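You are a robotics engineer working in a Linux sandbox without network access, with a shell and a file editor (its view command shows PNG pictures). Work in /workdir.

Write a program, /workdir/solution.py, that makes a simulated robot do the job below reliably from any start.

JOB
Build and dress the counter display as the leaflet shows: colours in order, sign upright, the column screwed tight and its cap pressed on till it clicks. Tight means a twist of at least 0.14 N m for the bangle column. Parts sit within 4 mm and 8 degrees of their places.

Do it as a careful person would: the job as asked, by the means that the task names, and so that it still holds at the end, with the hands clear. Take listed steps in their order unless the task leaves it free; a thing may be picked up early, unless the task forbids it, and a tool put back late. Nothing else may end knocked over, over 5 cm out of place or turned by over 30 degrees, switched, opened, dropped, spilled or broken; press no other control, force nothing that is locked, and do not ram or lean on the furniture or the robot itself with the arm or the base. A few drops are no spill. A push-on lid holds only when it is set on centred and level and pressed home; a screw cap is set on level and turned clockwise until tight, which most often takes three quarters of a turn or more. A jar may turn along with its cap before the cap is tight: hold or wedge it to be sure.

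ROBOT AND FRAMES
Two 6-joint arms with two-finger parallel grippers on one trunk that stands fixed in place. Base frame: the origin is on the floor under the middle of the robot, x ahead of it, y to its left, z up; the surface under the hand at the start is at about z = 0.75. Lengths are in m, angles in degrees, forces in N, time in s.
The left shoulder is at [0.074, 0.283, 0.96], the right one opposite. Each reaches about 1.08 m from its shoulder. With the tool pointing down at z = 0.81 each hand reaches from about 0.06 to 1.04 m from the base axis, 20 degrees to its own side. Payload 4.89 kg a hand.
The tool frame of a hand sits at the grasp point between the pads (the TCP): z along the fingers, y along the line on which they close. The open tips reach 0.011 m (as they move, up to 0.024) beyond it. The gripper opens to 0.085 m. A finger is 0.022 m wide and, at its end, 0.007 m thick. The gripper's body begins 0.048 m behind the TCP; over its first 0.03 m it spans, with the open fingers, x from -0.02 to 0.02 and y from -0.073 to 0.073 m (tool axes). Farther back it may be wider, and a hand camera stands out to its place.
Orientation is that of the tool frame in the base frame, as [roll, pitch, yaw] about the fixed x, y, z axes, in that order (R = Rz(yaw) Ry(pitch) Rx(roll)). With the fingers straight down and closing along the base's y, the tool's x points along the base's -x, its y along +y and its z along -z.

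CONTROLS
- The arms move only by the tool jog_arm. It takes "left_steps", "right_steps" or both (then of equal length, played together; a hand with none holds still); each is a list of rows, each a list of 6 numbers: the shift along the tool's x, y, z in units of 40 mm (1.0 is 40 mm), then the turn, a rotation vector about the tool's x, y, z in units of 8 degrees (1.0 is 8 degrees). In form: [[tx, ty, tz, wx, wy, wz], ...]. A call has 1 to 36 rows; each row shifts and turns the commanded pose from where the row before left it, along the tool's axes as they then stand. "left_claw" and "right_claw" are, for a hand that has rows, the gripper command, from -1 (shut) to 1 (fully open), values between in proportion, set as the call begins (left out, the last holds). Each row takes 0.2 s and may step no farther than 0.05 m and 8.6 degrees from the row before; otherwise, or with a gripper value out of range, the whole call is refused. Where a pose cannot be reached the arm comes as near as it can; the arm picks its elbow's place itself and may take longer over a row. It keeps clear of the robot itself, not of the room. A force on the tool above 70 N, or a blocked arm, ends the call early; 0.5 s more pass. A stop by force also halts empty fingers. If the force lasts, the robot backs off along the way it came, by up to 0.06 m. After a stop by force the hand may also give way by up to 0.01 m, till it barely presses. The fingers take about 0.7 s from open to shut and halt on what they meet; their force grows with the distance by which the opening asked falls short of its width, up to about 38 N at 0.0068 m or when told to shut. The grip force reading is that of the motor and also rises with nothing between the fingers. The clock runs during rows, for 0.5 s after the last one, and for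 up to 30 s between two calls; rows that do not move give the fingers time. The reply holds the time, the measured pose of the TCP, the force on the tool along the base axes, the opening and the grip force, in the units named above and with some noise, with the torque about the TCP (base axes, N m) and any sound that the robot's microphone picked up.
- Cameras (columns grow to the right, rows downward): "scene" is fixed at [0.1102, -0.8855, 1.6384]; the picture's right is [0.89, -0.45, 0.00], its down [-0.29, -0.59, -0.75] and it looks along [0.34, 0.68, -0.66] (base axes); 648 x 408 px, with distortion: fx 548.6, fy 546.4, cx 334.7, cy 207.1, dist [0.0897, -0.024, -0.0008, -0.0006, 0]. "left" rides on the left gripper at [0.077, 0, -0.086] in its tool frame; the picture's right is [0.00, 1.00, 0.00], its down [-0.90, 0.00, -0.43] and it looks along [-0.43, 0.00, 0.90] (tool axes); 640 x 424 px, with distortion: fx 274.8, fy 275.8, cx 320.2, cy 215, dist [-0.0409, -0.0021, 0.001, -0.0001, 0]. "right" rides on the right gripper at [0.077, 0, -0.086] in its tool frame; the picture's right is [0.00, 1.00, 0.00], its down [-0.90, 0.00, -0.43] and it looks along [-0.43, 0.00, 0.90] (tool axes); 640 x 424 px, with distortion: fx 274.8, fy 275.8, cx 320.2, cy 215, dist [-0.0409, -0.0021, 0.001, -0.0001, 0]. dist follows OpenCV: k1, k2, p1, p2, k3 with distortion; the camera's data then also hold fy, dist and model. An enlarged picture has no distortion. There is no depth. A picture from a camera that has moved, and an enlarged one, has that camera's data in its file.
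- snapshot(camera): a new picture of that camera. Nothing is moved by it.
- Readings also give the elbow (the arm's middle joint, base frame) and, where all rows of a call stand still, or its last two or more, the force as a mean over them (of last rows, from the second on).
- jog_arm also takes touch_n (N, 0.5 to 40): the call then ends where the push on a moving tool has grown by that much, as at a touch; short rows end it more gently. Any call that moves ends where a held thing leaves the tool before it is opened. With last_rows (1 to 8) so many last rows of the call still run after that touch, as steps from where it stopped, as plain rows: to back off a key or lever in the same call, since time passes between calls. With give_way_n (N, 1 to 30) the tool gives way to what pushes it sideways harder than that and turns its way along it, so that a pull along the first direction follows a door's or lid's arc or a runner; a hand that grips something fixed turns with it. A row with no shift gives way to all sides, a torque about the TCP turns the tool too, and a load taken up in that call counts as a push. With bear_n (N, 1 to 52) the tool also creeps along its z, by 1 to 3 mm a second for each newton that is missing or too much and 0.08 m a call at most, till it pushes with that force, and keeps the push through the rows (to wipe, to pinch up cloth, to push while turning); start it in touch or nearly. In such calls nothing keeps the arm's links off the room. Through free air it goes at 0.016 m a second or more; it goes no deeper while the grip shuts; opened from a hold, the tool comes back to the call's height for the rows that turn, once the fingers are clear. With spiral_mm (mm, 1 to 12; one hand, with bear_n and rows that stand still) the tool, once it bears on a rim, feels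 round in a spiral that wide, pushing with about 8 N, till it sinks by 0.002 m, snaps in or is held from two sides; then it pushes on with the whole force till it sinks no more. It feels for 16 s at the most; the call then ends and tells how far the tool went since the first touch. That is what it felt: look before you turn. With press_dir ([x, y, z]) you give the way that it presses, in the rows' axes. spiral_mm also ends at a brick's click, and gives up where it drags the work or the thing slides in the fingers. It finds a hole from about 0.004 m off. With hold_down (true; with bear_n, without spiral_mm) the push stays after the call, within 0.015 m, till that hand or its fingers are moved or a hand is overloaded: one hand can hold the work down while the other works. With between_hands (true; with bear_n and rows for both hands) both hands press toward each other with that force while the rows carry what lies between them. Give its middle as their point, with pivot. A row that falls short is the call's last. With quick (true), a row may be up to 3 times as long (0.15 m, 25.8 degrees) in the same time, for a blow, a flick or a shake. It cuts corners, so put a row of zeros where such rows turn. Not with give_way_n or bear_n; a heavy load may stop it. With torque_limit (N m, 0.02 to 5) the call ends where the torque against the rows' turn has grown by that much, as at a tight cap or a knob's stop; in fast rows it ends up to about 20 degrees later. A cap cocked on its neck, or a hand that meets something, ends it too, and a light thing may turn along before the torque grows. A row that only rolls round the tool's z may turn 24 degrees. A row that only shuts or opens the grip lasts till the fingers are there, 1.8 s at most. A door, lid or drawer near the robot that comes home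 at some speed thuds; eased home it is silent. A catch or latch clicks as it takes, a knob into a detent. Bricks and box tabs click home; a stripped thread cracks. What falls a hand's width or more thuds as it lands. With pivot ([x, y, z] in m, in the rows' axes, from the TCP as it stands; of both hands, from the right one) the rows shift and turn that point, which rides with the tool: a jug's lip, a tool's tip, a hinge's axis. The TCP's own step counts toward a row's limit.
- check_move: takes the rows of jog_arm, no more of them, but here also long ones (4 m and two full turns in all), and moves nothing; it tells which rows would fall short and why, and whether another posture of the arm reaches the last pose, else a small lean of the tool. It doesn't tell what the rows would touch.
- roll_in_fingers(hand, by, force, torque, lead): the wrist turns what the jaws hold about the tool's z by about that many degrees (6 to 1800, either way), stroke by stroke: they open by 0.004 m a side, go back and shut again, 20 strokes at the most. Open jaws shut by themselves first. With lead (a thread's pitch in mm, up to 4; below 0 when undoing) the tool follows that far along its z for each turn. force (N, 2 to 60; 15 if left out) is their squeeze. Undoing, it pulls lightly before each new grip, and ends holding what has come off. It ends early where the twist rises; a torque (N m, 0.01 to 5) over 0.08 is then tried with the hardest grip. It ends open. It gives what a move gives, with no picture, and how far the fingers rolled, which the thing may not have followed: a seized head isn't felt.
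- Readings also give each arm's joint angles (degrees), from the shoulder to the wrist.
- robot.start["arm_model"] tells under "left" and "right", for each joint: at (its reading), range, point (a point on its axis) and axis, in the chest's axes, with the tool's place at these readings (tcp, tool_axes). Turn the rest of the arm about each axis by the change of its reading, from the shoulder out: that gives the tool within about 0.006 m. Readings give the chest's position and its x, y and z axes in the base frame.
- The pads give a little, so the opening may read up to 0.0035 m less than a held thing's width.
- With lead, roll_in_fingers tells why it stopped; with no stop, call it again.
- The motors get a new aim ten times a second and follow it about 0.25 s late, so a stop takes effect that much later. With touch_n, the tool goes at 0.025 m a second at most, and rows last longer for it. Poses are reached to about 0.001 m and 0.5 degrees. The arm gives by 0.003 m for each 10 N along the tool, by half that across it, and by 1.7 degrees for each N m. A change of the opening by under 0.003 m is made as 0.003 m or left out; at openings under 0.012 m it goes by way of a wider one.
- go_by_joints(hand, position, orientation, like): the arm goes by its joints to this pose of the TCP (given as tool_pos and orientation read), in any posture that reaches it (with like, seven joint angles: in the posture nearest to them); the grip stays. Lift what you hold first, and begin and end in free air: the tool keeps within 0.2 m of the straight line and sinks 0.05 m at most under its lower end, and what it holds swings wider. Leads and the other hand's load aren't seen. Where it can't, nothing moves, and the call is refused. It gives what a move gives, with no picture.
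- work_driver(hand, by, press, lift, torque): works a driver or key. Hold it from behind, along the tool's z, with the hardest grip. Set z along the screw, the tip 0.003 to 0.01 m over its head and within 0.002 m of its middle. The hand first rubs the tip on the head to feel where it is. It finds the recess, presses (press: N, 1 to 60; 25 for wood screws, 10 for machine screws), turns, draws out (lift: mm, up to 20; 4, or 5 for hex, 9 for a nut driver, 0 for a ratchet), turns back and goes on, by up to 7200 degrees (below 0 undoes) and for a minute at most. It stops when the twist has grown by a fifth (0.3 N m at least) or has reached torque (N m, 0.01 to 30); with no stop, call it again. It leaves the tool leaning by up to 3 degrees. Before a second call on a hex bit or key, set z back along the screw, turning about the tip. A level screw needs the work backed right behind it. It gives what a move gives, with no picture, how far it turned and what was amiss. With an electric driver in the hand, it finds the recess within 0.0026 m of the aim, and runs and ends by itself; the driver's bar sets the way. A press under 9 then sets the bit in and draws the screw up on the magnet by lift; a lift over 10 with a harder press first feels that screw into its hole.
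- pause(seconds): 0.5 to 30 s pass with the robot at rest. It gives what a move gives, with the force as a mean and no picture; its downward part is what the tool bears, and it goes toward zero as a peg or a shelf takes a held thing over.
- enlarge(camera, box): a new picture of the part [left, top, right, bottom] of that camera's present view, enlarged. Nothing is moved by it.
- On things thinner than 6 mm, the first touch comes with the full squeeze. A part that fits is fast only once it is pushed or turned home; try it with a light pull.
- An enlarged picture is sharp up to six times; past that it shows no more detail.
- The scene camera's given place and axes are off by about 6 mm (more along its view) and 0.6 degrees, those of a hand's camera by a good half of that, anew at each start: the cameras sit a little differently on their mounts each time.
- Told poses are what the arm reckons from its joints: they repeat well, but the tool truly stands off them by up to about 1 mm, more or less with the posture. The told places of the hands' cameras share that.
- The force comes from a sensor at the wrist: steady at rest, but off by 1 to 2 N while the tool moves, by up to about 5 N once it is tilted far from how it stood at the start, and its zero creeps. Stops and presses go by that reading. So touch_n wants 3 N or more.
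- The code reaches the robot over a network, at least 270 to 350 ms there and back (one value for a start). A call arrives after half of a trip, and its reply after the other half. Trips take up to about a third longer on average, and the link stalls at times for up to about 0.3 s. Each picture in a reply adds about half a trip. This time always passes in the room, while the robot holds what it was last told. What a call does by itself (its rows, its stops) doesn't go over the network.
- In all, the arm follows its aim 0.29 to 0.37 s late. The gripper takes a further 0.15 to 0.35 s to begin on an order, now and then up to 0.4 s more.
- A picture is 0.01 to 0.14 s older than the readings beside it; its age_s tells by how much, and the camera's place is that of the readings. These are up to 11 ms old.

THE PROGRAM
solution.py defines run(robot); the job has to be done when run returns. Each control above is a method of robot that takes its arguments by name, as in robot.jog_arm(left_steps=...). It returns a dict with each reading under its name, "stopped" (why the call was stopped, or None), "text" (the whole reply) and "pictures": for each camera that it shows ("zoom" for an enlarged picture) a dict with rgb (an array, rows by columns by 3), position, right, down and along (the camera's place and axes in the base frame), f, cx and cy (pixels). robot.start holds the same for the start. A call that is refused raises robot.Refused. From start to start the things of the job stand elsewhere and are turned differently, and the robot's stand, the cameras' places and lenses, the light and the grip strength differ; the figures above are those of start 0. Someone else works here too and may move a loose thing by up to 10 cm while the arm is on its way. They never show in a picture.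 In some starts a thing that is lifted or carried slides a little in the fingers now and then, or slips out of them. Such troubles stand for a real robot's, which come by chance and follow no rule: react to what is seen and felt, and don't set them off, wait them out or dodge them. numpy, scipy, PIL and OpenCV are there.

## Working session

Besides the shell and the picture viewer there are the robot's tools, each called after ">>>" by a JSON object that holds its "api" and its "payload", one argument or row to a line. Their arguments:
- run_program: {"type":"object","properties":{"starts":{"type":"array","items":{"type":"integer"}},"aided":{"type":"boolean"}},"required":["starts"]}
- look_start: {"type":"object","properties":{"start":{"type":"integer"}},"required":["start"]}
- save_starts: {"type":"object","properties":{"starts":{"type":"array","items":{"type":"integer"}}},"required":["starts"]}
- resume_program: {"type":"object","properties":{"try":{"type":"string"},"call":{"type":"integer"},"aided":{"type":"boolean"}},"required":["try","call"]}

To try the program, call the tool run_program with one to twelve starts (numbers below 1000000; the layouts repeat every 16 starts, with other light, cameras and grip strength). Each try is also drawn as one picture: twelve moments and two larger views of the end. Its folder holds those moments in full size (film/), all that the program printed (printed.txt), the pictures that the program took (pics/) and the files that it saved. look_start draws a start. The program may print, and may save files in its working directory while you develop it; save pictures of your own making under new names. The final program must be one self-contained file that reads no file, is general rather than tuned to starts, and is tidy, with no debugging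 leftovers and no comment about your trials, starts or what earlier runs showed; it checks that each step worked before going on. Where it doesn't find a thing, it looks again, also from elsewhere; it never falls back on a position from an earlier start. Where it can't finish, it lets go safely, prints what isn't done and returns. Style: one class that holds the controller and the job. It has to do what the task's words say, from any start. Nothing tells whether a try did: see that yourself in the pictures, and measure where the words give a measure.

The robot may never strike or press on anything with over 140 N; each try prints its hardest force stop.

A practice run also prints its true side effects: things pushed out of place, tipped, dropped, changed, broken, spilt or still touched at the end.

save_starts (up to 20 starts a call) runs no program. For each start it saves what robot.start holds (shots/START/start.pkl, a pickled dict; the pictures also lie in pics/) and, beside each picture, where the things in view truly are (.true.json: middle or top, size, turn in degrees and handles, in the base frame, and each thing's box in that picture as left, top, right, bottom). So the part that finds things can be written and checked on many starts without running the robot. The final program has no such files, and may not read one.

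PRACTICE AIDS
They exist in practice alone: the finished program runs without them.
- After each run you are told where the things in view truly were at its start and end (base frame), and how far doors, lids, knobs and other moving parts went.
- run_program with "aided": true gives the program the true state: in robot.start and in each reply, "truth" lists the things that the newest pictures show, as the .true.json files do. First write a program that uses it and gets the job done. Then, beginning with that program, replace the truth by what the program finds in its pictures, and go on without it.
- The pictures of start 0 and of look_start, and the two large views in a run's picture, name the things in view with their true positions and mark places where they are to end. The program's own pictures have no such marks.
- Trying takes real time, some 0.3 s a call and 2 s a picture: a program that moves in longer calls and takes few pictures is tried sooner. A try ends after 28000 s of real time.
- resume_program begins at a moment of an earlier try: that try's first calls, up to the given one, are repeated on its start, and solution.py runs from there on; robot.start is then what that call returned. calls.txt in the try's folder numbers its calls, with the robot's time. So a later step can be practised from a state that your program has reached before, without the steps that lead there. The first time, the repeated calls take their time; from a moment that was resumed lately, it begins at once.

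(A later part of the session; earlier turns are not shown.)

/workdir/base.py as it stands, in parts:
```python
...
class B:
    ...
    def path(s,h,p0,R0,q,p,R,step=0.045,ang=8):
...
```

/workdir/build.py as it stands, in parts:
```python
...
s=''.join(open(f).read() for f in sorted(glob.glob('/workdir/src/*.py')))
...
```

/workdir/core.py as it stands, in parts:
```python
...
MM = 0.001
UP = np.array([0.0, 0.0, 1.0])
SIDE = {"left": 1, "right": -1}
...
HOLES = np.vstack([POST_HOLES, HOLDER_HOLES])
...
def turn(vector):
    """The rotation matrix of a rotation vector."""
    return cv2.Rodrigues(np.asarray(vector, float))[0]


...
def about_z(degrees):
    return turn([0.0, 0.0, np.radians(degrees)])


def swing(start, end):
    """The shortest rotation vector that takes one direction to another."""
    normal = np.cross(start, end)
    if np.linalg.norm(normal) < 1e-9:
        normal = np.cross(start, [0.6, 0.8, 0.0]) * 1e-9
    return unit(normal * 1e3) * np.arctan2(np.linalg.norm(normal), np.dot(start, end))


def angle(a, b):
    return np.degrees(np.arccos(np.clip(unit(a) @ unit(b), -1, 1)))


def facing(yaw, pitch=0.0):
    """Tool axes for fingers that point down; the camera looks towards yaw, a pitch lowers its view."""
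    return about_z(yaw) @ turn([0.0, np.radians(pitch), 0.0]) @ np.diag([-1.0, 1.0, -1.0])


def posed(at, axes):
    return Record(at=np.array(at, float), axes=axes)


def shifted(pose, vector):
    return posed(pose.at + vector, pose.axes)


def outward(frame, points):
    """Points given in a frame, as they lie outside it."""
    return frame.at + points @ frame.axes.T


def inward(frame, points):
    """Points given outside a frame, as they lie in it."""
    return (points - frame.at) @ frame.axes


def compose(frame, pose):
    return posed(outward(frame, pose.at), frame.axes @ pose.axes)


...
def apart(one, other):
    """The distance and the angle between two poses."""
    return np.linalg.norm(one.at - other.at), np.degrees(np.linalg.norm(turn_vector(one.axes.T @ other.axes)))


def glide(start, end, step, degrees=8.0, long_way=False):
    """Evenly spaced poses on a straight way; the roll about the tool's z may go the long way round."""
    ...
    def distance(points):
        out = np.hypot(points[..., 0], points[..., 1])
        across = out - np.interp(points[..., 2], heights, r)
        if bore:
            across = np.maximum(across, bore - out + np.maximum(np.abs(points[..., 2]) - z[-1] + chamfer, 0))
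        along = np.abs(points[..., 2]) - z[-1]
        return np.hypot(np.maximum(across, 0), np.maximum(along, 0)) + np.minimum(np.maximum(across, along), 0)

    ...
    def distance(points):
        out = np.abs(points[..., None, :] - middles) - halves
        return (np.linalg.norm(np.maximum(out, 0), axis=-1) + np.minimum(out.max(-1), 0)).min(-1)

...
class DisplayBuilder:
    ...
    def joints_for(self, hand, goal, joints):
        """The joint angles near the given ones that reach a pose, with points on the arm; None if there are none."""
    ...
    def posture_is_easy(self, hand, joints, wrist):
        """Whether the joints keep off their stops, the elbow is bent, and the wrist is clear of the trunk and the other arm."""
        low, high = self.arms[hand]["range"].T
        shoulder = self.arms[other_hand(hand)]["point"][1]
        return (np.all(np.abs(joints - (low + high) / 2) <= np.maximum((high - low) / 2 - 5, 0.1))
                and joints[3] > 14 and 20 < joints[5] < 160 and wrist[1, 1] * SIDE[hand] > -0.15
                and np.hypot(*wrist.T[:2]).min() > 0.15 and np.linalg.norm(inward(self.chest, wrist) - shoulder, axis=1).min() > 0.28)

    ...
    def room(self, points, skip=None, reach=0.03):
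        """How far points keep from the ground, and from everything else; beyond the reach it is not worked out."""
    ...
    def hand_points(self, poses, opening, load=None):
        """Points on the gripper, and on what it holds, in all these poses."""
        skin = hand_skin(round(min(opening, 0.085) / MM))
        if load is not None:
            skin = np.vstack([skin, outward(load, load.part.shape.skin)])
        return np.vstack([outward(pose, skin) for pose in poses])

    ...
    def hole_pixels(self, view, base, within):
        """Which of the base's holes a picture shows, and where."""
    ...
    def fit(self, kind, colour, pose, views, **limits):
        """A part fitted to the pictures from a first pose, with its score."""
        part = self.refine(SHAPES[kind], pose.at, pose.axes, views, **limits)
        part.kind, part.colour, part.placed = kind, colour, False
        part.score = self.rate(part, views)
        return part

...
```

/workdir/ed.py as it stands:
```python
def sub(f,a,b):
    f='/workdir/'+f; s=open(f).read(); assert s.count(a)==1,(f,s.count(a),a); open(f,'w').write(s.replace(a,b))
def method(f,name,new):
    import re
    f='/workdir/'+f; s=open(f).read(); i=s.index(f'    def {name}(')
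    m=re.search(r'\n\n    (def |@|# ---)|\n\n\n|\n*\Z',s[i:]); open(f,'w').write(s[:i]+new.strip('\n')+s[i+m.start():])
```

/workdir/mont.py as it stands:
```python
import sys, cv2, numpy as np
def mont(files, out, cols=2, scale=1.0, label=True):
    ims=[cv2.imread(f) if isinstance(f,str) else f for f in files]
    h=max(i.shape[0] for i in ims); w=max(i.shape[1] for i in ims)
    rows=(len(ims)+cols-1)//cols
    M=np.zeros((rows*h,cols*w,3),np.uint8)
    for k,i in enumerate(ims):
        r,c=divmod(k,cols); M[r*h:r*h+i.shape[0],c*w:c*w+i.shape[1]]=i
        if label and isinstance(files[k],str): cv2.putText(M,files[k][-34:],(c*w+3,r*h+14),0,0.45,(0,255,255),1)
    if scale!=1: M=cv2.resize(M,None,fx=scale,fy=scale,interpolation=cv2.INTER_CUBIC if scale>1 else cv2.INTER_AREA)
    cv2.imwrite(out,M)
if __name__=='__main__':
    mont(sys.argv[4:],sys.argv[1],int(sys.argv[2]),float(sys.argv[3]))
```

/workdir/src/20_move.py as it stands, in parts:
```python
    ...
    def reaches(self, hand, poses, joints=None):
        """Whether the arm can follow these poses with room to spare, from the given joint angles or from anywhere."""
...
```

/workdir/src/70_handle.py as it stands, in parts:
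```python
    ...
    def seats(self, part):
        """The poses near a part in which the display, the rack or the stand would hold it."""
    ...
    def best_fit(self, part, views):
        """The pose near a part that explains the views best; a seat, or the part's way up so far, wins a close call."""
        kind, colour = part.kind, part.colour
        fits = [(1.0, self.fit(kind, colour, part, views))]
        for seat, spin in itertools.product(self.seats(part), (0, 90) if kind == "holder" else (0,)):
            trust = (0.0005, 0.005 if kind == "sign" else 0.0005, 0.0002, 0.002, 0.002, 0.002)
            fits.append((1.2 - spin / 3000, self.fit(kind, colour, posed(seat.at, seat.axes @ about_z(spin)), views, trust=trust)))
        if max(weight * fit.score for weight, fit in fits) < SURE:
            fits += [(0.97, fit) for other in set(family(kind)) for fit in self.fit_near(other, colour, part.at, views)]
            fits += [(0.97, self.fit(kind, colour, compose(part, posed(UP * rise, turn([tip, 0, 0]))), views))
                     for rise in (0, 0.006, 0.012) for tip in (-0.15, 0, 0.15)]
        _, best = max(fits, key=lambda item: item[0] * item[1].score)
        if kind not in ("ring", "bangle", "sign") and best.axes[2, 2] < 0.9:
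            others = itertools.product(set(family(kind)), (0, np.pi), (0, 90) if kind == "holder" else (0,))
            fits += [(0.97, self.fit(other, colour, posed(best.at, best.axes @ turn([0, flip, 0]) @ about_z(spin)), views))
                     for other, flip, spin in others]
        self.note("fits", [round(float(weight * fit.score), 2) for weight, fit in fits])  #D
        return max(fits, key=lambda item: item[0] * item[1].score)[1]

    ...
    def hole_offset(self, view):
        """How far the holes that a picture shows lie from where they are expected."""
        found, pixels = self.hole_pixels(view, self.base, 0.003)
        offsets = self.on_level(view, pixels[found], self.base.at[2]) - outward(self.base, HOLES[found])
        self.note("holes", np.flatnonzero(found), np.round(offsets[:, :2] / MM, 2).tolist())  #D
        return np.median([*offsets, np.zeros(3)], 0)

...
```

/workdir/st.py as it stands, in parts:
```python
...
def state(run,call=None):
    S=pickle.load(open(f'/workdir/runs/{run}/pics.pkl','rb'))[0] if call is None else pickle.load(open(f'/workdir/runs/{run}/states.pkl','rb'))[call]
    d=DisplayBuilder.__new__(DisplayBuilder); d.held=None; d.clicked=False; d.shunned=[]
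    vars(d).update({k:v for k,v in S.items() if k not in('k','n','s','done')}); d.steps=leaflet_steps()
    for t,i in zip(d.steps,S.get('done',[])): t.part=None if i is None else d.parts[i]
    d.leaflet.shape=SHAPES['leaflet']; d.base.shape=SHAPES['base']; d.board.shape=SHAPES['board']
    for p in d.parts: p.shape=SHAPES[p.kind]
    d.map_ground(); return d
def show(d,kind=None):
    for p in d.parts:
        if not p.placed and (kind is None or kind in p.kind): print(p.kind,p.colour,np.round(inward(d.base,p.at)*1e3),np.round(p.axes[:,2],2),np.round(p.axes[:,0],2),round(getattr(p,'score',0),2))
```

```bash
cd /workdir && cat dev_job.py build.py st.py pv.py ed.py; cat ev.sh tr.sh cl.sh
```

```text
import pickle,time,base64,zlib,traceback,re
np.set_printoptions(precision=2,suppress=True,linewidth=200)
ONLY=None; VERBOSE=True; HOOK=None
NAMES={'holder':'sign holder','sign':'display sign','ring':'resin ring','bangle':'small resin bangle'}
class Spy:
    def __init__(s,r,n=0): s.r=r; s.start=r.start; s.Refused=r.Refused; s.n=n; s.last=dict(r.start); s.truth=[]; s.names=set(); s.lines=[]
    def __getattr__(s,k):
        def f(**a):
            s.n+=1; rep=getattr(s.r,k)(**a); s.last.update({x:y for x,y in rep.items() if x!='pictures'})
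            extra=[l for l in rep['text'].split('\n') if not re.match(r'(time_s|left_|right_|left joints|right joints|stopped in|chest|truth|It is|Picture|\s*$)',l)] if not rep.get('pictures') or k=='jog_arm' else []
            h='left' if 'left_steps' in a or a.get('hand')=='left' else 'right'
            opt={x:(np.round(y,2).tolist()) for x,y in a.items() if not x.endswith('steps') and x not in('camera','hand','box')}
            if k not in('snapshot','enlarge'):
                s.lines.append(f"#{s.n} {k} {h} {len(a.get(h+'_steps',[]))} {opt} p={rep.get(h+'_tool_pos')} F={rep.get(h+'_force')} M={rep.get(h+'_moment')} w={rep.get(h+'_opening')} g={rep.get(h+'_gripper_force')} {(rep.get('stopped') or '')[:110]} {extra}")
            if rep.get('pictures'):
                s.truth=rep.get('truth') or []
            return rep
        return f
def strip(x):
    return x and Record(**{k:v for k,v in vars(x).items() if k!='shape'})
class Dev(DisplayBuilder):
    pics=[]
    def say(self,*w):
        line=' '.join(map(str,w)); self.robot.lines.append('   >> '+line)
        if VERBOSE: print(self.robot.n,line)
    def note(self,tag,*w):
        if w and hasattr(w[0],'kind'):
            part,fit,views=w[:3]
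            T=[t for t in self.robot.truth if np.linalg.norm(np.array(t.get('centre',[9,9,9]))-fit.at)<0.012]
            t=min(T,key=lambda t:np.linalg.norm(t['centre']-fit.at),default=None)
            self.say(tag,fit.kind,fit.colour,f's{fit.score:.2f} tilt{angle(fit.axes[:,2],UP):.1f}','' if tag=='held' else f'moved{(fit.at-part.at)*1e3}',t and f"err{(fit.at-t['centre'])*1e3} t{t.get('tilt')}",*w[3:])
            for k,v in enumerate(views):
                i=np.ascontiguousarray(v.rgb[...,::-1]).astype(np.uint8)
                self.pics.append((self.robot.n,tag,strip(fit),strip(compose(self.pose(v.hand),self.held)) if tag=='held' else strip(part),v.hand,cv2.imencode('.png',i)[1],v.lens,v.told,v.opening,t,[strip(p) for p in self.parts if p is not part]))
        else: self.say(tag,*w)
    def dump(self,k):
        return dict(k=k,n=self.robot.n,to_fasten=[t.to_fasten for t in self.steps],done=[next((i for i,p in enumerate(self.parts) if p is t.part),None) for t in self.steps],mount=self.mount,offset=self.offset,white=self.white,base=strip(self.base),board=strip(self.board),leaflet=strip(self.leaflet),parts=[strip(p) for p in self.parts],aim=dict(self.aim),active=self.active,arms=self.arms,frames=self.frames,chest=self.chest,readings={k:v for k,v in self.readings.items() if k not in('pictures','truth','arm_model')})
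    def load(self,S):
        vars(self).update({k:v for k,v in S.items() if k not in('k','n','s','done','to_fasten')})
        self.steps=leaflet_steps()
        for t,i in zip(self.steps,S.get('done',[])): t.part=None if i is None else self.parts[i]
        for t,f in zip(self.steps,S.get('to_fasten',[not t.part and t.to_fasten for t in self.steps])): t.to_fasten=f
        self.leaflet.shape=SHAPES['leaflet']; self.base.shape=SHAPES['base']; self.board.shape=SHAPES['board']
        for p in self.parts: p.shape=SHAPES[p.kind]
        self.map_ground()
        if 'aim' not in S:
            self.aim={h:self.pose(h) for h in SIDE}
            for p in self.parts: self.settle(p)
def run(robot):
    SS=pickle.loads(zlib.decompress(base64.b64decode(STATES))); out={}; t0=time.process_time()
    if 'resume' in SS:
        S=SS['resume']; r=Spy(robot,S['n']); d=Dev.__new__(Dev); d.robot=r; d.held=None; d.clicked=False; d.shunned=[]; d.load(S)
    else:
        r=Spy(robot); d=Dev(r); S=SS.get(tuple(robot.start['left_tool_pos'])+tuple(robot.start['right_tool_pos']),{})
        if S: d.load(S)
    try:
        if not S: d.take_stock(d.calibrate()+d.survey(('right','left'))); d.say('stock',len(d.parts),[(p.colour,p.kind,round(p.score,2)) for p in d.parts if p.score<0.5])
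        for k,step in enumerate(d.steps):
            if k<S.get('k',0) or (ONLY and k not in ONLY): continue
            out[r.n]=d.dump(k); d.say('==== step',k,step.kind,step.colour,'call',r.n); d.install(step)
        out[r.n]=d.dump(k+1 if not ONLY else max(ONLY)+1)
        if HOOK: globals()[HOOK](d,r)
        elif not ONLY: d.say('==== step 19 review - call',r.n); d.review(); d.stand_clear(); print('DONE')
    except Exception: d.say('FAIL',traceback.format_exc()[-600:]); VERBOSE or print(traceback.format_exc()[-200:])
    finally:
        print('calls',r.n,'cpu',round(time.process_time()-t0),'time',r.last.get('time_s'))
        pickle.dump(out,open('states.pkl','wb')); pickle.dump((d.dump(0),d.pics),open('pics.pkl','wb')); open('trace.txt','w').write('\n'.join(r.lines))

# python3 build.py [dev [NAME=expr ...] [from=runs/xxx:call]]   (no dev: final file, lines ending in #D stripped)
import glob,sys,pickle,base64,zlib
s=''.join(open(f).read() for f in sorted(glob.glob('/workdir/src/*.py')))
open('/workdir/core.py','w').write(s+'\nDisplayBuilder.note=lambda *a:None\n')
if len(sys.argv)>1:
    s+='\n'+open('/workdir/'+sys.argv[1]+'.py').read()
    S=pickle.load(open('/workdir/states.pkl','rb'))
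    for a in sys.argv[2:]:
        if a.startswith('from='):
            f,c=a[5:].split(':'); S={'resume':pickle.load(open(f'/workdir/runs/{f}/states.pkl','rb'))[int(c)]}
        elif a=='fresh': S={}
        else: s+='\n'+a+'\n'
    s+='\nSTATES=%r\n'%base64.b64encode(zlib.compress(pickle.dumps(S)))
else:
    s='\n'.join(l for l in s.split('\n') if not l.endswith('#D'))
    assert 'self.note' not in s
compile(s,'solution.py','exec')
open('/workdir/solution.py','w').write(s)
from off import *
import sys
def state(run,call=None):
    S=pickle.load(open(f'/workdir/runs/{run}/pics.pkl','rb'))[0] if call is None else pickle.load(open(f'/workdir/runs/{run}/states.pkl','rb'))[call]
    d=DisplayBuilder.__new__(DisplayBuilder); d.held=None; d.clicked=False; d.shunned=[]
    vars(d).update({k:v for k,v in S.items() if k not in('k','n','s','done')}); d.steps=leaflet_steps()
    for t,i in zip(d.steps,S.get('done',[])): t.part=None if i is None else d.parts[i]
    d.leaflet.shape=SHAPES['leaflet']; d.base.shape=SHAPES['base']; d.board.shape=SHAPES['board']
    for p in d.parts: p.shape=SHAPES[p.kind]
    d.map_ground(); return d
def show(d,kind=None):
    for p in d.parts:
        if not p.placed and (kind is None or kind in p.kind): print(p.kind,p.colour,np.round(inward(d.base,p.at)*1e3),np.round(p.axes[:,2],2),np.round(p.axes[:,0],2),round(getattr(p,'score',0),2))
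# python3 pv.py run idx... : overlays of noted fits
from off import *
import sys
def loadp(run):
    S,P=pickle.load(open(f'/workdir/runs/{run}/pics.pkl','rb'))
    d=DisplayBuilder.__new__(DisplayBuilder); vars(d).update({k:v for k,v in S.items() if k not in('k','n')}); d.held=None
    d.leaflet.shape=SHAPES['leaflet']; d.base.shape=SHAPES['base']; d.board.shape=SHAPES['board']; d.map_ground(); d.parts=[]; out=[]
    for n,tag,fit,prior,hand,png,lens,told,op,t,others in P:
        rgb=cv2.imdecode(png,1)[...,::-1]; d.pose=lambda h:shifted(told,d.offset[h]); d.readings[hand+'_opening']=op
        v=d.make_view(hand,dict(rgb=rgb,f=lens[0,0],fy=lens[1,1],cx=lens[0,2],cy=lens[1,2]))
        fit.shape=SHAPES[fit.kind]
        for o in others: o.shape=SHAPES[o.kind]
        v.screens=[o for o in others+[d.base,d.board] if o.shape.distance(inward(o,np.linspace(fit.at,v.at,20))).min()<max(fit.shape.size)/2+0.01]
        out.append(NS(n=n,tag=tag,fit=fit,prior=prior,view=v,truth=t,others=others))
    return d,out
if __name__=='__main__':
    d,P=loadp(sys.argv[1]); sel=sys.argv[2:]; I=[]
    for p in P:
        if not sel or str(p.n) in sel or p.tag in sel or p.fit.kind.split()[0] in sel:
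            i=draw(d,p.view,[p.fit]); i=cv2.resize(i,(640,424)); cv2.putText(i,f'{p.n} {p.tag} {p.fit.score:.2f}',(5,22),0,.7,(255,255,0),2); I.append(i)
    mont(I,'v/a.png',3 if len(I)<=9 else 4,1 if len(I)<=6 else .75)
def sub(f,a,b):
    f='/workdir/'+f; s=open(f).read(); assert s.count(a)==1,(f,s.count(a),a); open(f,'w').write(s.replace(a,b))
def method(f,name,new):
    import re
    f='/workdir/'+f; s=open(f).read(); i=s.index(f'    def {name}(')
    m=re.search(r'\n\n    (def |@|# ---)|\n\n\n|\n*\Z',s[i:]); open(f,'w').write(s[:i]+new.strip('\n')+s[i+m.start():])
#!/bin/bash
# ev.sh NNN : events of all starts of a run
for d in /workdir/runs/$1_start*; do r=$(basename $d); [ -f $d/trace.txt ] || continue; echo "--- $r left-tool:$(grep -c 'left the tool' $d/trace.txt) $(grep -o 'heard: [a-z ]*' $d/trace.txt | sort | uniq -c | tr -s ' \n' ' ')"
/workdir/tr.sh $r . 300 | awk '/====/{if(n>3||p>2||i>3)print h": seats "n" plans "p" inspects "i; h=$3" "$4" "$5" @"$NF;n=0;p=0;i=0;next} /^seat/{n++} /^plan/{p++} /^inspect/{i++} /^(lost|again|blocked|missed|stuck|no way|spiral|FAIL|cap 52)/{print h": "substr($0,1,60)} /^inspect.* s0\.[0-4]/{print h": "substr($0,1,110)} /^stock/&&$2!=19{print "stock",$2} END{if(n>3||p>2||i>7)print h": seats "n" plans "p" inspects "i}'; done
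#!/bin/bash
# tr.sh run [pattern]: notes of a run
grep '>>' /workdir/runs/$1/trace.txt | sed 's/   >> //; s/ None//; s/  */ /g' | grep -E "${2:-.}" | cut -c1-${3:-170}
#!/bin/bash
# cl.sh run from to : calls and notes
awk -v a=$2 -v b=$3 '/^#/{n=substr($1,2)+0} n>=a&&n<=b' /workdir/runs/$1/trace.txt | sed -E "s/\[\"(left|right) joints allow[^\"]*\"(, )?/[/; s/ jog_arm / /; s/np.float64//g; s/the commanded pose[^[]*//; s/the force on the tool changed by as much as was asked/TOUCH/; s/stopped in //; s/\((left|right) hand\)//; s/ +\[\]//; s/'//g; s/, /,/g; s/ None//; s/ \{\}//; s/(left|right)_claw: /c/; s/press_dir: \[[^]]*\]//" | cut -c1-${4:-200}
```

```bash
cd /workdir && export OMP_NUM_THREADS=1 OPENBLAS_NUM_THREADS=1 && tail -22 runs/023_start29/trace.txt | cut -c1-260; cat off.py | head -60
```

```text
#172 jog_arm right 8 {'touch_n': 6} p=[0.4492, -0.144, 0.7927] F=[-1.2, 0.2, 0.0] M=[-0.04, -0.16, 0.11] w=0.0632 g=0.1  []
#173 jog_arm right 3 {'right_claw': -0.18} p=[0.4493, -0.144, 0.7928] F=[-0.7, 0.3, 0.5] M=[-0.01, -0.11, 0.07] w=0.0445 g=24.7  []
#174 jog_arm right 18 {'touch_n': 10} p=[0.4496, -0.1441, 0.8221] F=[-0.6, 0.3, -0.5] M=[-0.03, -0.07, 0.02] w=0.0445 g=24.1  []
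#175 jog_arm right 24 {} p=[0.5223, 0.1696, 0.8164] F=[-1.0, 1.9, 1.5] M=[-0.2, -0.3, 0.19] w=0.0445 g=24.4  []
   >> held column white s0.72 tilt0.2  None [ 0.55 -0.    0.  ] 0.0 [1.04 0.77 0.6  0.77 0.63 0.6  0.77 0.52]
#177 jog_arm right 5 {} p=[0.5234, 0.1691, 0.8077] F=[-0.7, 1.9, 0.7] M=[-0.22, -0.2, 0.18] w=0.0445 g=24.3  []
#178 jog_arm right 6 {'touch_n': 5} p=[0.5234, 0.1695, 0.8048] F=[-0.7, 2.5, 2.1] M=[-0.27, -0.19, 0.24] w=0.0445 g=25.0 stopped in row 5 (right hand): the force on the tool changed by as much as was asked; the commanded pose now l []
   >> seat [ 0.4 -0.2  0.4]
#179 jog_arm right 3 {'right_claw': 0.48} p=[0.5234, 0.1695, 0.8048] F=[-0.5, 2.5, 1.6] M=[-0.25, -0.19, 0.23] w=0.0636 g=0.1  []
#180 jog_arm right 8 {} p=[0.555, 0.1689, 0.8366] F=[-0.8, 1.8, 1.4] M=[-0.19, -0.19, 0.18] w=0.0636 g=0.1  []
   >> FAIL m
    if pose and (part is None or self.in_sight(part, self.camera(hand, pose).at)) and self.travel(hand, pose, 0.085):
                                                                                      ~~~~~~~~~~~^^^^^^^^^^^^^^^^^^^
  File "solution.py", line 557, in travel
    self.take_turn(hand)
    ~~~~~~~~~~~~~~^^^^^^
  File "solution.py", line 571, in take_turn
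    self.park(other_hand(hand))
    ~~~~~~~~~^^^^^^^^^^^^^^^^^^
  File "solution.py", line 577, in park
    raise RuntimeError(f"the {hand} arm cannot get out of the way")
RuntimeError: the right arm cannot get out of the way
import pickle,glob,time,numpy as np,cv2
from types import SimpleNamespace as NS
from core import *
from mont import mont
np.set_printoptions(precision=4,suppress=True,linewidth=160)
def load(s,cal=2):
    B0,st,L=pickle.load(open(glob.glob(f'/workdir/runs/00[78]_start{s}/log.pkl')[0],'rb'))
    d=DisplayBuilder(NS(start=st)); V=[]; T={}
    if cal==2: d.mount,d.offset,d.base=pickle.load(open('/workdir/cal.pkl','rb'))[s]
    for tag,h,r,last in L:
        d.readings.update(last); v=d.make_view(h,r['pictures'][h]); v.tag=tag; v.last=last; V.append(v)
        for t in r['truth']: T[(t['name'],tuple(t['centre']))]=t
    d.B0=B0
    if cal==1:
        d.base=next(b for b in map(d.match_base,V) if b); d.ok=d.solve_mounts(V)
    if cal:
        d.base.shape=SHAPES['base']; d.board=NS(at=d.base.at.copy(),axes=d.base.axes.copy(),shape=SHAPES['board']); d.map_ground()
        d.balance_colours(V); d.fits=[]
    return d,V,list(T.values())
def draw(d,v,fits,z=1,img=None):
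    i=cv2.resize(np.ascontiguousarray(v.rgb[...,::-1]).astype(np.uint8),None,fx=z,fy=z,interpolation=cv2.INTER_CUBIC) if img is None else img
    for f in fits:
        for u in d.outline(v,f.shape,f.at,f.axes).pixels: cv2.circle(i,tuple(np.round(((u+0.5)*z-0.5)*8).astype(int)),6,(0,0,255) if getattr(f,'c',0)==0 else (0,255,0),-1,cv2.LINE_AA,3)
    return i
def crop(d,v,f,size=320,mm=110):
    u,dep=d.project(v,f.at); half=mm*1e-3*v.lens[0,0]/dep/2; z=size/2/half
    M=np.array([[z,0,size/2-z*u[0]],[0,z,size/2-z*u[1]]]); i=cv2.warpAffine(np.ascontiguousarray(v.rgb[...,::-1]).astype(np.uint8),M,(size,size),flags=cv2.INTER_CUBIC)
    for p in d.outline(v,f.shape,f.at,f.axes).pixels: cv2.circle(i,tuple(np.round((M@[*p,1])*8).astype(int)),7,(0,0,255),-1,cv2.LINE_AA,3)
    return i
def load2(s,pat='009'):
    st,L,T,(m,o,b,lf)=pickle.load(open(glob.glob(f'/workdir/runs/{pat}_start{s}/log.pkl')[0],'rb'))
    d=DisplayBuilder(NS(start=st)); d.mount,d.offset,d.base=m,o,b; d.base.shape=SHAPES['base']; d.board=NS(at=b.at,axes=b.axes,shape=SHAPES['board']); d.map_ground(); V=[]; d.fits=[]
    for k,a,p,last in L:
        d.readings.update(last); v=d.make_view(a['camera'],p); v.tag=k; v.last=last; V.append(v)
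    d.balance_colours(V[1:11]); d.leaflet=NS(at=lf[0],axes=lf[1],shape=SHAPES['leaflet']); d.aim={h:d.pose(h) for h in SIDE}
    return d,V,T
```

```bash
cd /workdir && export OMP_NUM_THREADS=1 OPENBLAS_NUM_THREADS=1 && python3 build.py && cat > t_r.py <<'E'
from st import *
np.set_printoptions(precision=3,suppress=True,linewidth=200)
d=state('023_start29')
hand='right'
J=np.array(d.readings[hand+'_joint angles'],float); print(J, d.arms[hand]['range'].T, d.aim[hand].at, d.aim[hand].axes)
j,pts=d.joints_for(hand,d.aim[hand],J); print(j,pts[:3], d.posture_is_easy(hand,j,pts[:3]))
print(np.linalg.norm(inward(d.chest,pts[:3])-d.arms['left']['point'][1],axis=1))
print('room',d.room(d.hand_points([d.aim[hand]],0.085)), d.room(pts,reach=.08))
for dz in np.arange(0,0.2,0.02):
    j,pts=d.joints_for(hand,shifted(d.aim[hand],UP*dz),j); print(dz,j,pts[1],d.posture_is_easy(hand,j,pts[:3]),d.room(d.hand_points([shifted(d.aim[hand],UP*dz)],0.085)))
show(d)
E
python3 t_r.py
```

```text
[32.7 74.6  0.  15.5 50.1 67.2 24.5] [[-170.  -95.    0.    2.  -66. -170. -175.]
 [ 170.  112.    0.  164.  273.  170.  175.]] [0.555 0.169 0.836] [[-0.706  0.005 -0.708]
 [ 0.001  1.     0.006]
 [ 0.708  0.004 -0.706]]
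[32.711 74.622  0.    15.548 50.162 67.154 24.521] [[0.731 0.019 1.071]
 [0.662 0.126 1.071]
 [0.656 0.168 0.937]] True
[0.72  0.622 0.597]
room (np.float64(0.043718672877053964), np.float64(0.01677221596375215)) (np.float64(0.18665375839097387), np.float64(0.08))
0.0 [32.711 74.622  0.    15.548 50.162 67.154 24.521] [0.662 0.126 1.071] True (np.float64(0.043718672877053964), np.float64(0.01677221596375215))
0.02 [32.71  74.521  0.    12.836 47.35  67.154 24.521] [0.662 0.126 1.091] False (np.float64(0.09045244485668036), np.float64(0.017635046544590596))
0.04 [32.71  76.184  0.     6.49  42.667 67.154 24.521] [0.662 0.126 1.111] False (np.float64(0.11045244485668038), np.float64(0.02731487177612863))Traceback (most recent call last):
  File "/workdir/t_r.py", line 10, in <module>
    j,pts=d.joints_for(hand,shifted(d.aim[hand],UP*dz),j); print(dz,j,pts[1],d.posture_is_easy(hand,j,pts[:3]),d.room(d.hand_points([shifted(d.aim[hand],UP*dz)],0.085)))
                                                                      ~~~^^^
TypeError: 'NoneType' object is not subscriptable
```

```bash
cd /workdir && for d in runs/0{19,20,21,22,23}_start*; do [ -f $d/trace.txt ] || continue; awk -v r=$(basename $d) '/==== step/{s=$4" "$5" "$6" "$7} /left the tool/{print r, s, substr($0,1,130)} END{print r, "end", s}' $d/trace.txt; done | cut -c1-200; ls runs/023_start25 runs/023_start25/film | head -40
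```

```text
019_start17 0 holder gold call #12 jog_arm left 15 {} p=[0.5413, 0.0642, 0.9156] F=[0.3, 0.1, -0.1] M=[-0.02, 0.07, 0.02] w=0.0044 g=0.0 stopped in row 11 (left 
019_start17 end d.install(step)   
019_start18 end 18 ring purple call
019_start19 13 tall post white #413 jog_arm left 23 {} p=[0.5051, 0.2969, 0.8948] F=[0.4, 0.3, 0.4] M=[-0.04, 0.09, 0.0] w=0.0133 g=0.1 stopped in row 15 (left h
019_start19 end d.install(step)   
019_start20 end d.install(step)   
019_start21 end d.install(step)   
019_start22 end d.install(step)   
021_start17 end 18 ring purple call
021_start19 end 18 ring purple call
021_start20 end 18 ring purple call
021_start21 end 18 ring purple call
021_start22 end 18 ring purple call
021_start23 end 18 ring purple call
022_start26 end 19 review - call
022_start27 end d.install(step)   
022_start31 end d.say('==== step 19 review
023_start24 end 19 review - call
023_start25 2 sign wine call #128 jog_arm right 13 {} p=[0.5796, -0.0266, 0.9091] F=[0.3, 0.2, 0.0] M=[-0.01, 0.03, -0.04] w=0.0 g=19.0 stopped in row 9 (right
023_start25 end d.install(step)   
023_start27 end 19 review - call
023_start28 end 19 review - call
023_start29 end 3 column white call
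023_start30 2 sign wine call #129 jog_arm right 13 {} p=[0.4164, -0.0465, 0.909] F=[-0.2, 0.3, 0.0] M=[-0.04, -0.04, 0.0] w=0.0 g=18.6 stopped in row 5 (right 
023_start30 end 19 review - call
runs/023_start25:
calls.txt
film
film.png
pics
pics.pkl
printed.txt
solution.py
states.pkl
trace.txt

runs/023_start25/film:
00_0s.png
01_20s.png
02_55s.png
03_78s.png
04_103s.png
05_129s.png
06_189s.png
07_240s.png
08_285s.png
09_340s.png
10_455s.png
11_531s.png
```

```bash
cd /workdir && grep -l "lost" runs/0{19,2}*_start*/trace.txt; for r in 021_start17 021_start19 021_start20 021_start21 021_start22 021_start23 022_start26 022_start27 022_start31 023_start24 023_start27 023_start28; do grep -c ">> lost" runs/$r/trace.txt; done | tr '\n' ' '; echo; ./cl.sh 023_start25 120 132 220; ./cl.sh 023_start30 122 131 220; ls shots/0/pics; cat shots/0/pics/*scene*.true.json | head -50
```

```text
runs/019_start17/trace.txt
runs/019_start19/trace.txt
runs/019_start20/trace.txt
runs/023_start25/trace.txt
runs/023_start30/trace.txt
0 0 0 0 0 0 0 0 0 0 0 0 
#121 left 22 {c1.0} p=[0.35,0.3596,1.0999] F=[0.8,0.3,-0.6] M=[-0.03,0.12,-0.01] w=0.0851 g=0.0
#122 right 16 {c-0.51} p=[0.445,-0.0518,0.8422] F=[-0.1,0.3,1.1] M=[-0.01,-0.02,-0.03] w=0.0207 g=0.0
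   >> last sign wine s0.79 tilt0.0 moved[ 0.   -0.02  0.  ] err[ 0.47 -0.39  0.3 ] t0
#124 right 7 {touch_n: 6} p=[0.445,-0.0515,0.8096] F=[0.4,0.4,0.2] M=[-0.04,0.05,-0.01] w=0.0207 g=0.2
#125 right 9 {touch_n: 6} p=[0.4451,-0.0519,0.7976] F=[0.0,0.8,0.2] M=[-0.1,0.0,-0.01] w=0.0207 g=0.2
#126 right 3 {c-1.0} p=[0.4451,-0.0519,0.7981] F=[0.5,0.3,1.7] M=[0.11,-0.01,-0.05] w=0.003 g=18.0
#127 right 18 {touch_n: 10} p=[0.4447,-0.0516,0.8275] F=[0.2,0.7,-0.1] M=[-0.08,0.03,-0.03] w=0.003 g=18.3
#128 right 13 p=[0.5796,-0.0266,0.9091] F=[0.3,0.2,0.0] M=[-0.01,0.03,-0.04] w=0.0 g=19.0 row 9 : the held thing left the tool; [heard: thud]
   >> again
#129 right 6 p=[0.5797,-0.0267,0.9237] F=[0.6,0.4,-0.2] M=[-0.03,0.08,-0.03] w=0.0 g=18.7
#130 right 3 {c-0.51} p=[0.5797,-0.0267,0.9236] F=[0.6,0.5,-0.3] M=[-0.05,0.08,-0.03] w=0.0207 g=0.1
#131 right 8 p=[0.58,-0.0268,0.969] F=[0.0,0.4,-0.2] M=[-0.03,0.01,-0.03] w=0.0207 g=0.0
#132 right 14 {c1.0} p=[0.5406,-0.0509,1.0266] F=[0.0,0.2,-0.3] M=[-0.01,0.01,-0.03] w=0.0847 g=0.0
   >> base [0.68 0.73 0.77] [ 0.84 -0.47  0.  ] 0.09
   >> lost
#122 left 22 {c1.0} p=[0.3495,0.3598,1.0995] F=[0.0,-0.6,-0.6] M=[0.08,-0.02,0.0] w=0.0852 g=0.0
#123 right 16 {c-0.51} p=[0.3959,-0.0514,0.8474] F=[0.3,0.3,0.4] M=[-0.04,0.04,0.01] w=0.0212 g=0.1
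   >> last sign wine s0.76 tilt0.0 moved[-0.14  0.18  0.  ] err[0.15 0.16 0.3 ] t0
#125 right 7 {touch_n: 6} p=[0.3961,-0.0515,0.8142] F=[0.3,0.3,0.8] M=[-0.04,0.04,0.02] w=0.0212 g=0.1
#126 right 8 {touch_n: 6} p=[0.3957,-0.0494,0.8036] F=[0.0,0.1,0.0] M=[-0.01,-0.01,0.01] w=0.0212 g=0.0
#127 right 3 {c-1.0} p=[0.3956,-0.0495,0.8036] F=[0.2,0.0,0.1] M=[0.01,0.02,0.02] w=0.0028 g=19.6
#128 right 18 {touch_n: 10} p=[0.395,-0.0498,0.8342] F=[0.3,0.5,-0.5] M=[-0.07,0.04,-0.02] w=0.0028 g=20.0
#129 right 13 p=[0.4164,-0.0465,0.909] F=[-0.2,0.3,0.0] M=[-0.04,-0.04,0.0] w=0.0 g=18.6 row 5 : the held thing left the tool;
   >> again
#130 right 6 p=[0.4167,-0.0463,0.9233] F=[0.2,0.4,-0.2] M=[-0.05,0.02,-0.02] w=0.0 g=18.6
#131 right 3 {c-0.51} p=[0.4167,-0.0463,0.9233] F=[0.3,0.6,-0.1] M=[-0.09,0.03,-0.02] w=0.0208 g=0.0
000_left.json
000_left.png
000_left.true.json
000_right.json
000_right.png
000_right.true.json
000_scene.json
000_scene.png
000_scene.true.json
{"time_s": 0.0, "things": [{"name": "short ring post", "centre": [0.754, 0.304, 0.788], "size": [0.023, 0.023, 0.052], "yaw": 121.0, "tilt": 0, "foot_top_z": [0.762, 0.814], "box": [348, 107, 355, 124]}, {"name": "resin ring", "centre": [0.695, 0.439, 0.755], "size": [0.026, 0.025, 0.01], "yaw": 180.0, "tilt": 0, "foot_top_z": [0.75, 0.76]}, {"name": "medium ring post", "centre": [0.784, 0.223, 0.766], "size": [0.023, 0.023, 0.066], "yaw": 24.0, "tilt": 112, "foot_top_z": [0.741, 0.792], "box": [363, 128, 385, 138]}, {"name": "resin ring", "centre": [0.517, 0.189, 0.767], "size": [0.026, 0.025, 0.01], "yaw": -147.0, "tilt": 0, "foot_top_z": [0.762, 0.772]}, {"name": "tall ring post", "centre": [0.527, 0.34, 0.802], "size": [0.023, 0.023, 0.08], "yaw": -154.0, "tilt": 0, "foot_top_z": [0.762, 0.842], "box": [268, 111, 278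, 137]}, {"name": "resin ring", "centre": [0.634, 0.43, 0.761], "size": [0.026, 0.025, 0.01], "yaw": 22.0, "tilt": 34, "foot_top_z": [0.748, 0.775], "box": [292, 110, 301, 116]}, {"name": "medium ring post", "centre": [0.758, 0.106, 0.795], "size": [0.023, 0.023, 0.066], "yaw": -136.0, "tilt": 0, "foot_top_z": [0.762, 0.828], "box": [383, 137, 392, 159]}, {"name": "resin ring", "centre": [0.414, 0.202, 0.755], "size": [0.026, 0.025, 0.01], "yaw": -85.0, "tilt": 180, "foot_top_z": [0.75, 0.76], "box": [248, 172, 258, 180]}, {"name": "short ring post", "centre": [0.66, 0.251, 0.79], "size": [0.023, 0.023, 0.052], "yaw": -90.0, "tilt": 0, "foot_top_z": [0.764, 0.816], "box": [326, 124, 335, 139]}, {"name": "resin ring", "centre": [0.778, 0.412, 0.755], "size": [0.026, 0.025, 0.01], "yaw": -86.0, "tilt": 0, "foot_top_z": [0.75, 0.76], "box": [338, 102, 346, 110]}, {"name": "sign holder", "centre": [0.66, 0.37, 0.812], "size": [0.014, 0.014, 0.096], "yaw": -90.0, "tilt": 0, "foot_top_z": [0.764, 0.86], "box": [309, 90, 315, 117]}, {"name": "sign holder", "centre": [0.66, 0.31, 0.812], "size": [0.014, 0.014, 0.096], "yaw": -90.0, "tilt": 0, "foot_top_z": [0.764, 0.86], "box": [318, 98, 324, 128]}, {"name": "display sign", "centre": [0.495, 0.05, 0.794], "size": [0.2, 0.003, 0.065], "yaw": -90.0, "tilt": 0, "foot_top_z": [0.762, 0.827], "box": [288, 156, 324, 224]}, {"name": "small resin bangle", "centre": [0.62, -0.26, 0.769], "size": [0.057, 0.057, 0.014], "yaw": -90.0, "tilt": 0, "foot_top_z": [0.762, 0.776], "box": [405, 253, 433, 276]}, {"name": "small resin bangle", "centre": [0.461, -0.165, 0.769], "size": [0.057, 0.057, 0.014], "yaw": -129.0, "tilt": 0, "foot_top_z": [0.762, 0.776], "box": [319, 248, 346, 271]}, {"name": "small resin bangle", "centre": [0.54, -0.302, 0.769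], "size": [0.057, 0.057, 0.014], "yaw": 76.0, "tilt": 0, "foot_top_z": [0.762, 0.776], "box": [383, 278, 412, 304]}]}
```

View /workdir/runs/023_start25/film.png

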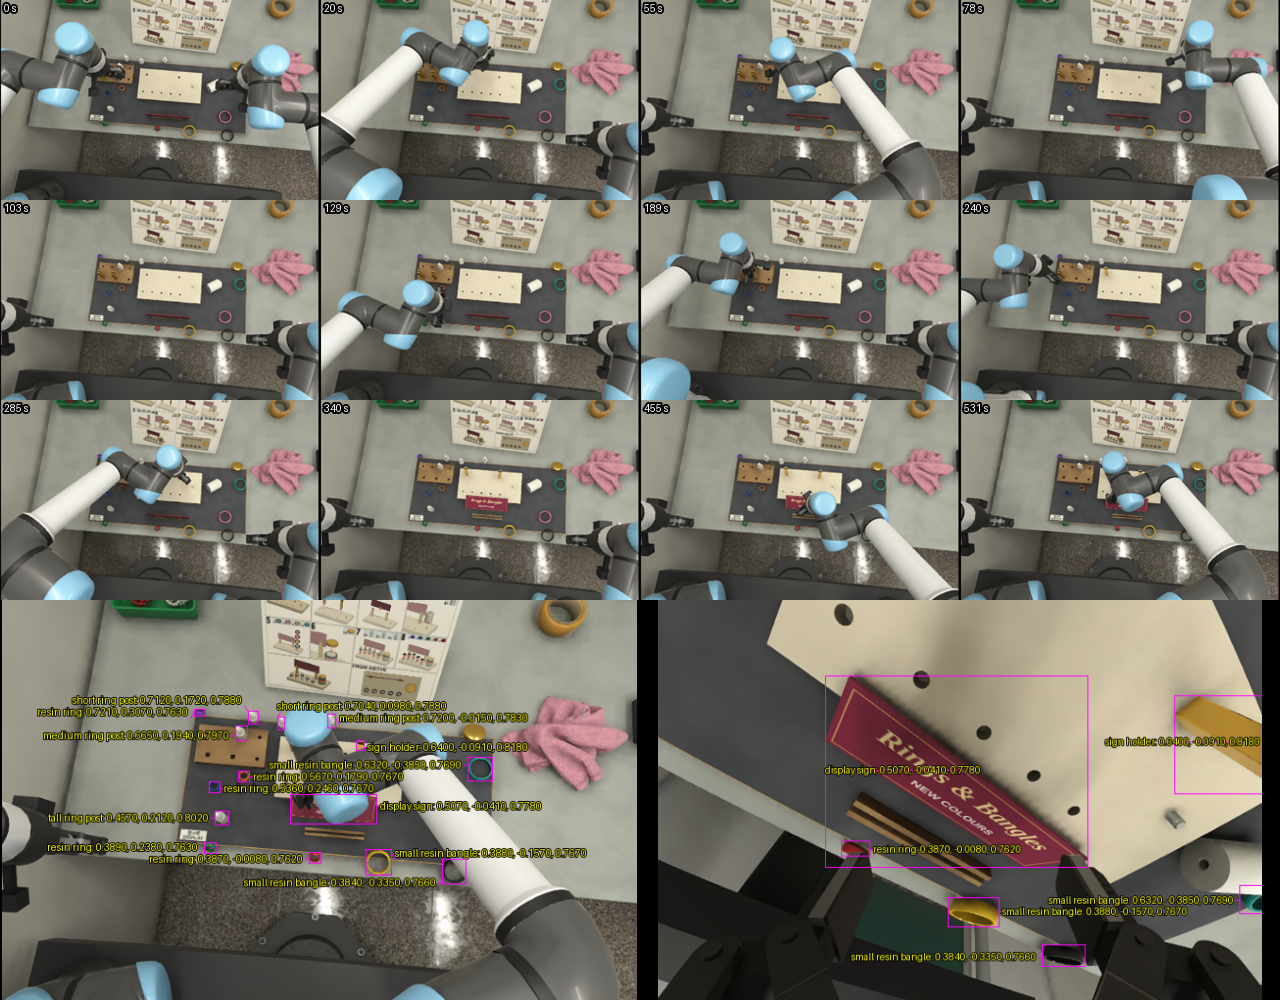

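```bash
cd /workdir && export OMP_NUM_THREADS=1 OPENBLAS_NUM_THREADS=1 && cat > /tmp/e1.py <<'E'
import sys; sys.path.insert(0,'/workdir')
from ed import *
method('src/20_move.py','route','''
    def ways(self, hand, goal, opening):
        """The corners of ways to a pose: low ones first, then with the fingers turned down, then through open space."""
        start, hub = self.aim[hand], posed([0.5, 0.15 * SIDE[hand], 1.0], facing(0))

        def raised(pose, level, plumb):
            pose = posed(pose.at, turn(swing(pose.axes[:, 2], -UP) * plumb) @ pose.axes)
            return shifted(pose, UP * max(0, level - self.hand_points([pose], opening, self.held)[:, 2].min()))

        if np.linalg.norm(goal.at - start.at) < 0.06:
            yield [start, goal]
        for by, levels in (([], (0.865, 0.9, 0.93, 0.98, 1.05)), ([hub], (0.865, 0.95))):
            for (first, last), level in itertools.product(((0, 0), (1, 0), (0, 1), (1, 1)), levels):
                yield [start, raised(start, level, first), *by, raised(goal, level, last), goal]

    def route(self, hand, goal, opening):
        """A way to a pose that keeps clear of everything, as low as is safe, or None."""
        joints = np.array(self.readings[hand + "_joint angles"], float)
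        load, skip = self.held, self.held and self.held.part
        least = min(0.016, *self.room(self.hand_points([self.aim[hand], goal], opening, load), skip)) - 0.002
        for corners in self.ways(hand, goal, opening):
            legs = [(one, other) for one, other in itertools.pairwise(corners) if apart(one, other) > (0.0005, 0.1)]
            for long in [None] + [k for k, leg in enumerate(legs) if np.linalg.norm((leg[1].at - leg[0].at)[:2]) > MM]:
                poses, dense = [], []
                for k, (one, other) in enumerate(legs):
                    poses += glide(one, other, 0.03 if load else 0.045, long_way=k == long) + [other]
                    dense += glide(one, other, 0.012, long_way=k == long)
                if not poses or (self.reaches(hand, poses, joints)
                                 and min(self.room(self.hand_points(dense, opening, load), skip)) >= least):
                    return poses + [goal]
        return None
''')
sub('src/70_handle.py','''        found, pixels = self.hole_pixels(view, self.base, 0.003)
''','''        found, pixels = self.hole_pixels(view, self.base, 0.003)
        for part in self.parts:
            found &= part.shape.distance(inward(part, outward(self.base, HOLES))) > 0.006
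''')
sub('src/70_handle.py','''        for seat, spin in itertools.product(self.seats(part), (0, 90) if kind == "holder" else (0,)):
            trust = (0.0005, 0.005 if kind == "sign" else 0.0005, 0.0002, 0.002, 0.002, 0.002)
            fits.append((1.2 - spin / 3000, self.fit(kind, colour, posed(seat.at, seat.axes @ about_z(spin)), views, trust=trust)))
''','''        spins, slides = (0, 90) if kind == "holder" else (0,), (0, -4, 4, -8, 8) if kind == "sign" else (0,)
        trust = (0.0005, 0.005 if kind == "sign" else 0.0005, 0.0002, 0.002, 0.002, 0.002)
        for seat, spin, slide in itertools.product(self.seats(part), spins, slides):
            guess = compose(seat, posed([0, slide * MM, 0], about_z(spin)))
            fits.append((1.2 - spin / 3000, self.fit(kind, colour, guess, views, trust=trust)))
''')
sub('dev_job.py','''                s.truth=rep.get('truth') or []
''','''                s.truth=rep.get('truth') or []
                for t in s.truth:
                    if t['name']=='display sign':
                        c=(t['centre'],t.get('tilt'),t.get('yaw'))
                        if c!=getattr(s,'sign_was',None) and (t['centre'][2]<0.885): s.lines.append(f"   >> truth sign {c} at {s.n}")
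                        s.sign_was=c
''')
sub('dev_job.py',"s.names=set();","s.sign_was=None;")
E
python3 /tmp/e1.py && python3 build.py && cat > t_r.py <<'E'
from st import *
d=state('023_start29'); hand='right'
t=time.time(); P=d.route(hand,posed([0.35,0.36*SIDE[hand],1.1],facing(0)),0.085); print(P and len(P),time.time()-t)
for p in P[:12]: print(p.at,angle(p.axes[:,2],-UP))
E
python3 t_r.py; ./tr.sh 023_start25 . 200 | tail -12; ./tr.sh 023_start27 'sign|base' 150 | head -40
```

```text
23 0.08234477043151855
[0.5553 0.169  0.843 ] 37.583985545370155
[0.5553 0.169  0.8496] 30.06718843637501
[0.5553 0.169  0.8563] 22.550391327408786
[0.5553 0.169  0.8629] 15.033594218515274
[0.5553 0.169  0.8695] 7.516797109912855
[0.5553 0.169  0.8762] 0.00011459665254114654
[0.5553 0.169  0.8762] 0.00011459665254114654
[0.5407 0.1312 0.8922] 0.00011459665254114654
[0.526  0.0934 0.9082] 0.00011459665254114654
[0.5113 0.0556 0.9241] 0.00011459665254114654
[0.4967 0.0179 0.9401] 0.00011459665254114654
[ 0.482  -0.0199  0.9561] 0.00011459665254114654
last sign wine s0.79 tilt0.0 moved[ 0. -0.02 0. ] err[ 0.47 -0.39 0.3 ] t0
again
base [0.68 0.73 0.77] [ 0.84 -0.47 0. ] 0.09
lost
fits [0.33, 0.39, 0.39, 0.28, 0.22, 0.32, 0.23, 0.17, 0.35, 0.14, 0.14, 0.13, 0.12]
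fits [0.21, 0.28, 0.28, 0.25, 0.18, 0.2, 0.16, 0.17, 0.2, 0.12, 0.14, 0.13, 0.12]
inspect sign wine s0.29 tilt88.7 moved[-2.04 -0.43 -3.77] err[-2.43 -0.99 4.55] t64
fits [0.43, 0.13, 0.42, 0.26, 0.21, 0.42, 0.16, 0.17, 0.18, 0.15, 0.13, 0.16, 0.12]
inspect sign wine s0.43 tilt92.3 moved[-0.71 0.11 3.01] err[-2.6 -0.72 4.2 ] t64
off [-136.1 -28.4 -93.8] 92.3
plan
FAIL Traceback (most recent call last):
base [0.5 0.52 0.57] [-0.63 0.3 0. ] 0.12
base [0.52 0.54 0.58] [-0.53 0.67 0. ] 0.07
==== step 2 sign wine call 115
inspect sign wine s0.84 tilt0.0 moved[ 0.03 0.24 -0.1 ] err[ 0.17 -0.22 0.2 ] t0
last sign wine s0.75 tilt0.0 moved[-0.03 0.38 0. ] err[0.14 0.15 0.3 ] t0
held sign wine s0.69 tilt0.1 err[-0.23 0.55 0.3 ] t0 [ 0.09 -0. -0. ] 0.0 [1.17]
base [0.59 0.59 0.65] [-0.96 0.14 0. ] 0.06
inspect sign wine s0.75 tilt0.0 moved[-0.24 -0.44 -0.1 ] err[0.13 0.31 0.2 ] t0
base [0.72 0.72 0.75] [-0.75 0.77 0. ] 0.08
base [0.76 0.76 0.78] [-0.34 -0.44 0. ] 0.18
base [0.77 0.77 0.79] [-0.13 -0.74 0. ] 0.12
base [0.78 0.79 0.81] [-0.17 -0.69 0. ] 0.21
base [0.73 0.73 0.75] [-0.07 -0.14 0. ] 0.18
base [0.76 0.76 0.77] [-0.07 -0.19 0. ] 0.19
base [0.79 0.8 0.81] [-0.26 -0.22 0. ] 0.14
base [0.79 0.8 0.81] [-0.04 -0.11 0. ] 0.05
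base [0.72 0.72 0.74] [-0.79 -0.62 0. ] 0.01
base [0.73 0.74 0.75] [0.44 1.09 0. ] 0.04
base [0.7 0.7 0.72] [ 0.03 -0.26 0. ] 0.09
base [0.79 0.79 0.8 ] [ 0.19 -0.37 0. ] 0.13
base [0.72 0.73 0.74] [-0.06 -0.4 0. ] 0.06
base [0.71 0.71 0.73] [0.23 0.03 0. ] 0.05
base [0.73 0.73 0.75] [0.19 0.04 0. ] 0.09
base [0.71 0.71 0.74] [-0.19 -0.04 0. ] 0.01
base [0.71 0.71 0.74] [-0.11 -0.04 0. ] 0.09
base [0.72 0.72 0.74] [-0.25 0.15 0. ] 0.06
inspect sign wine s0.35 tilt0.0 moved[ 1.1 0.26 -0.08] err[-0.02 4.15 0.17] t0
```

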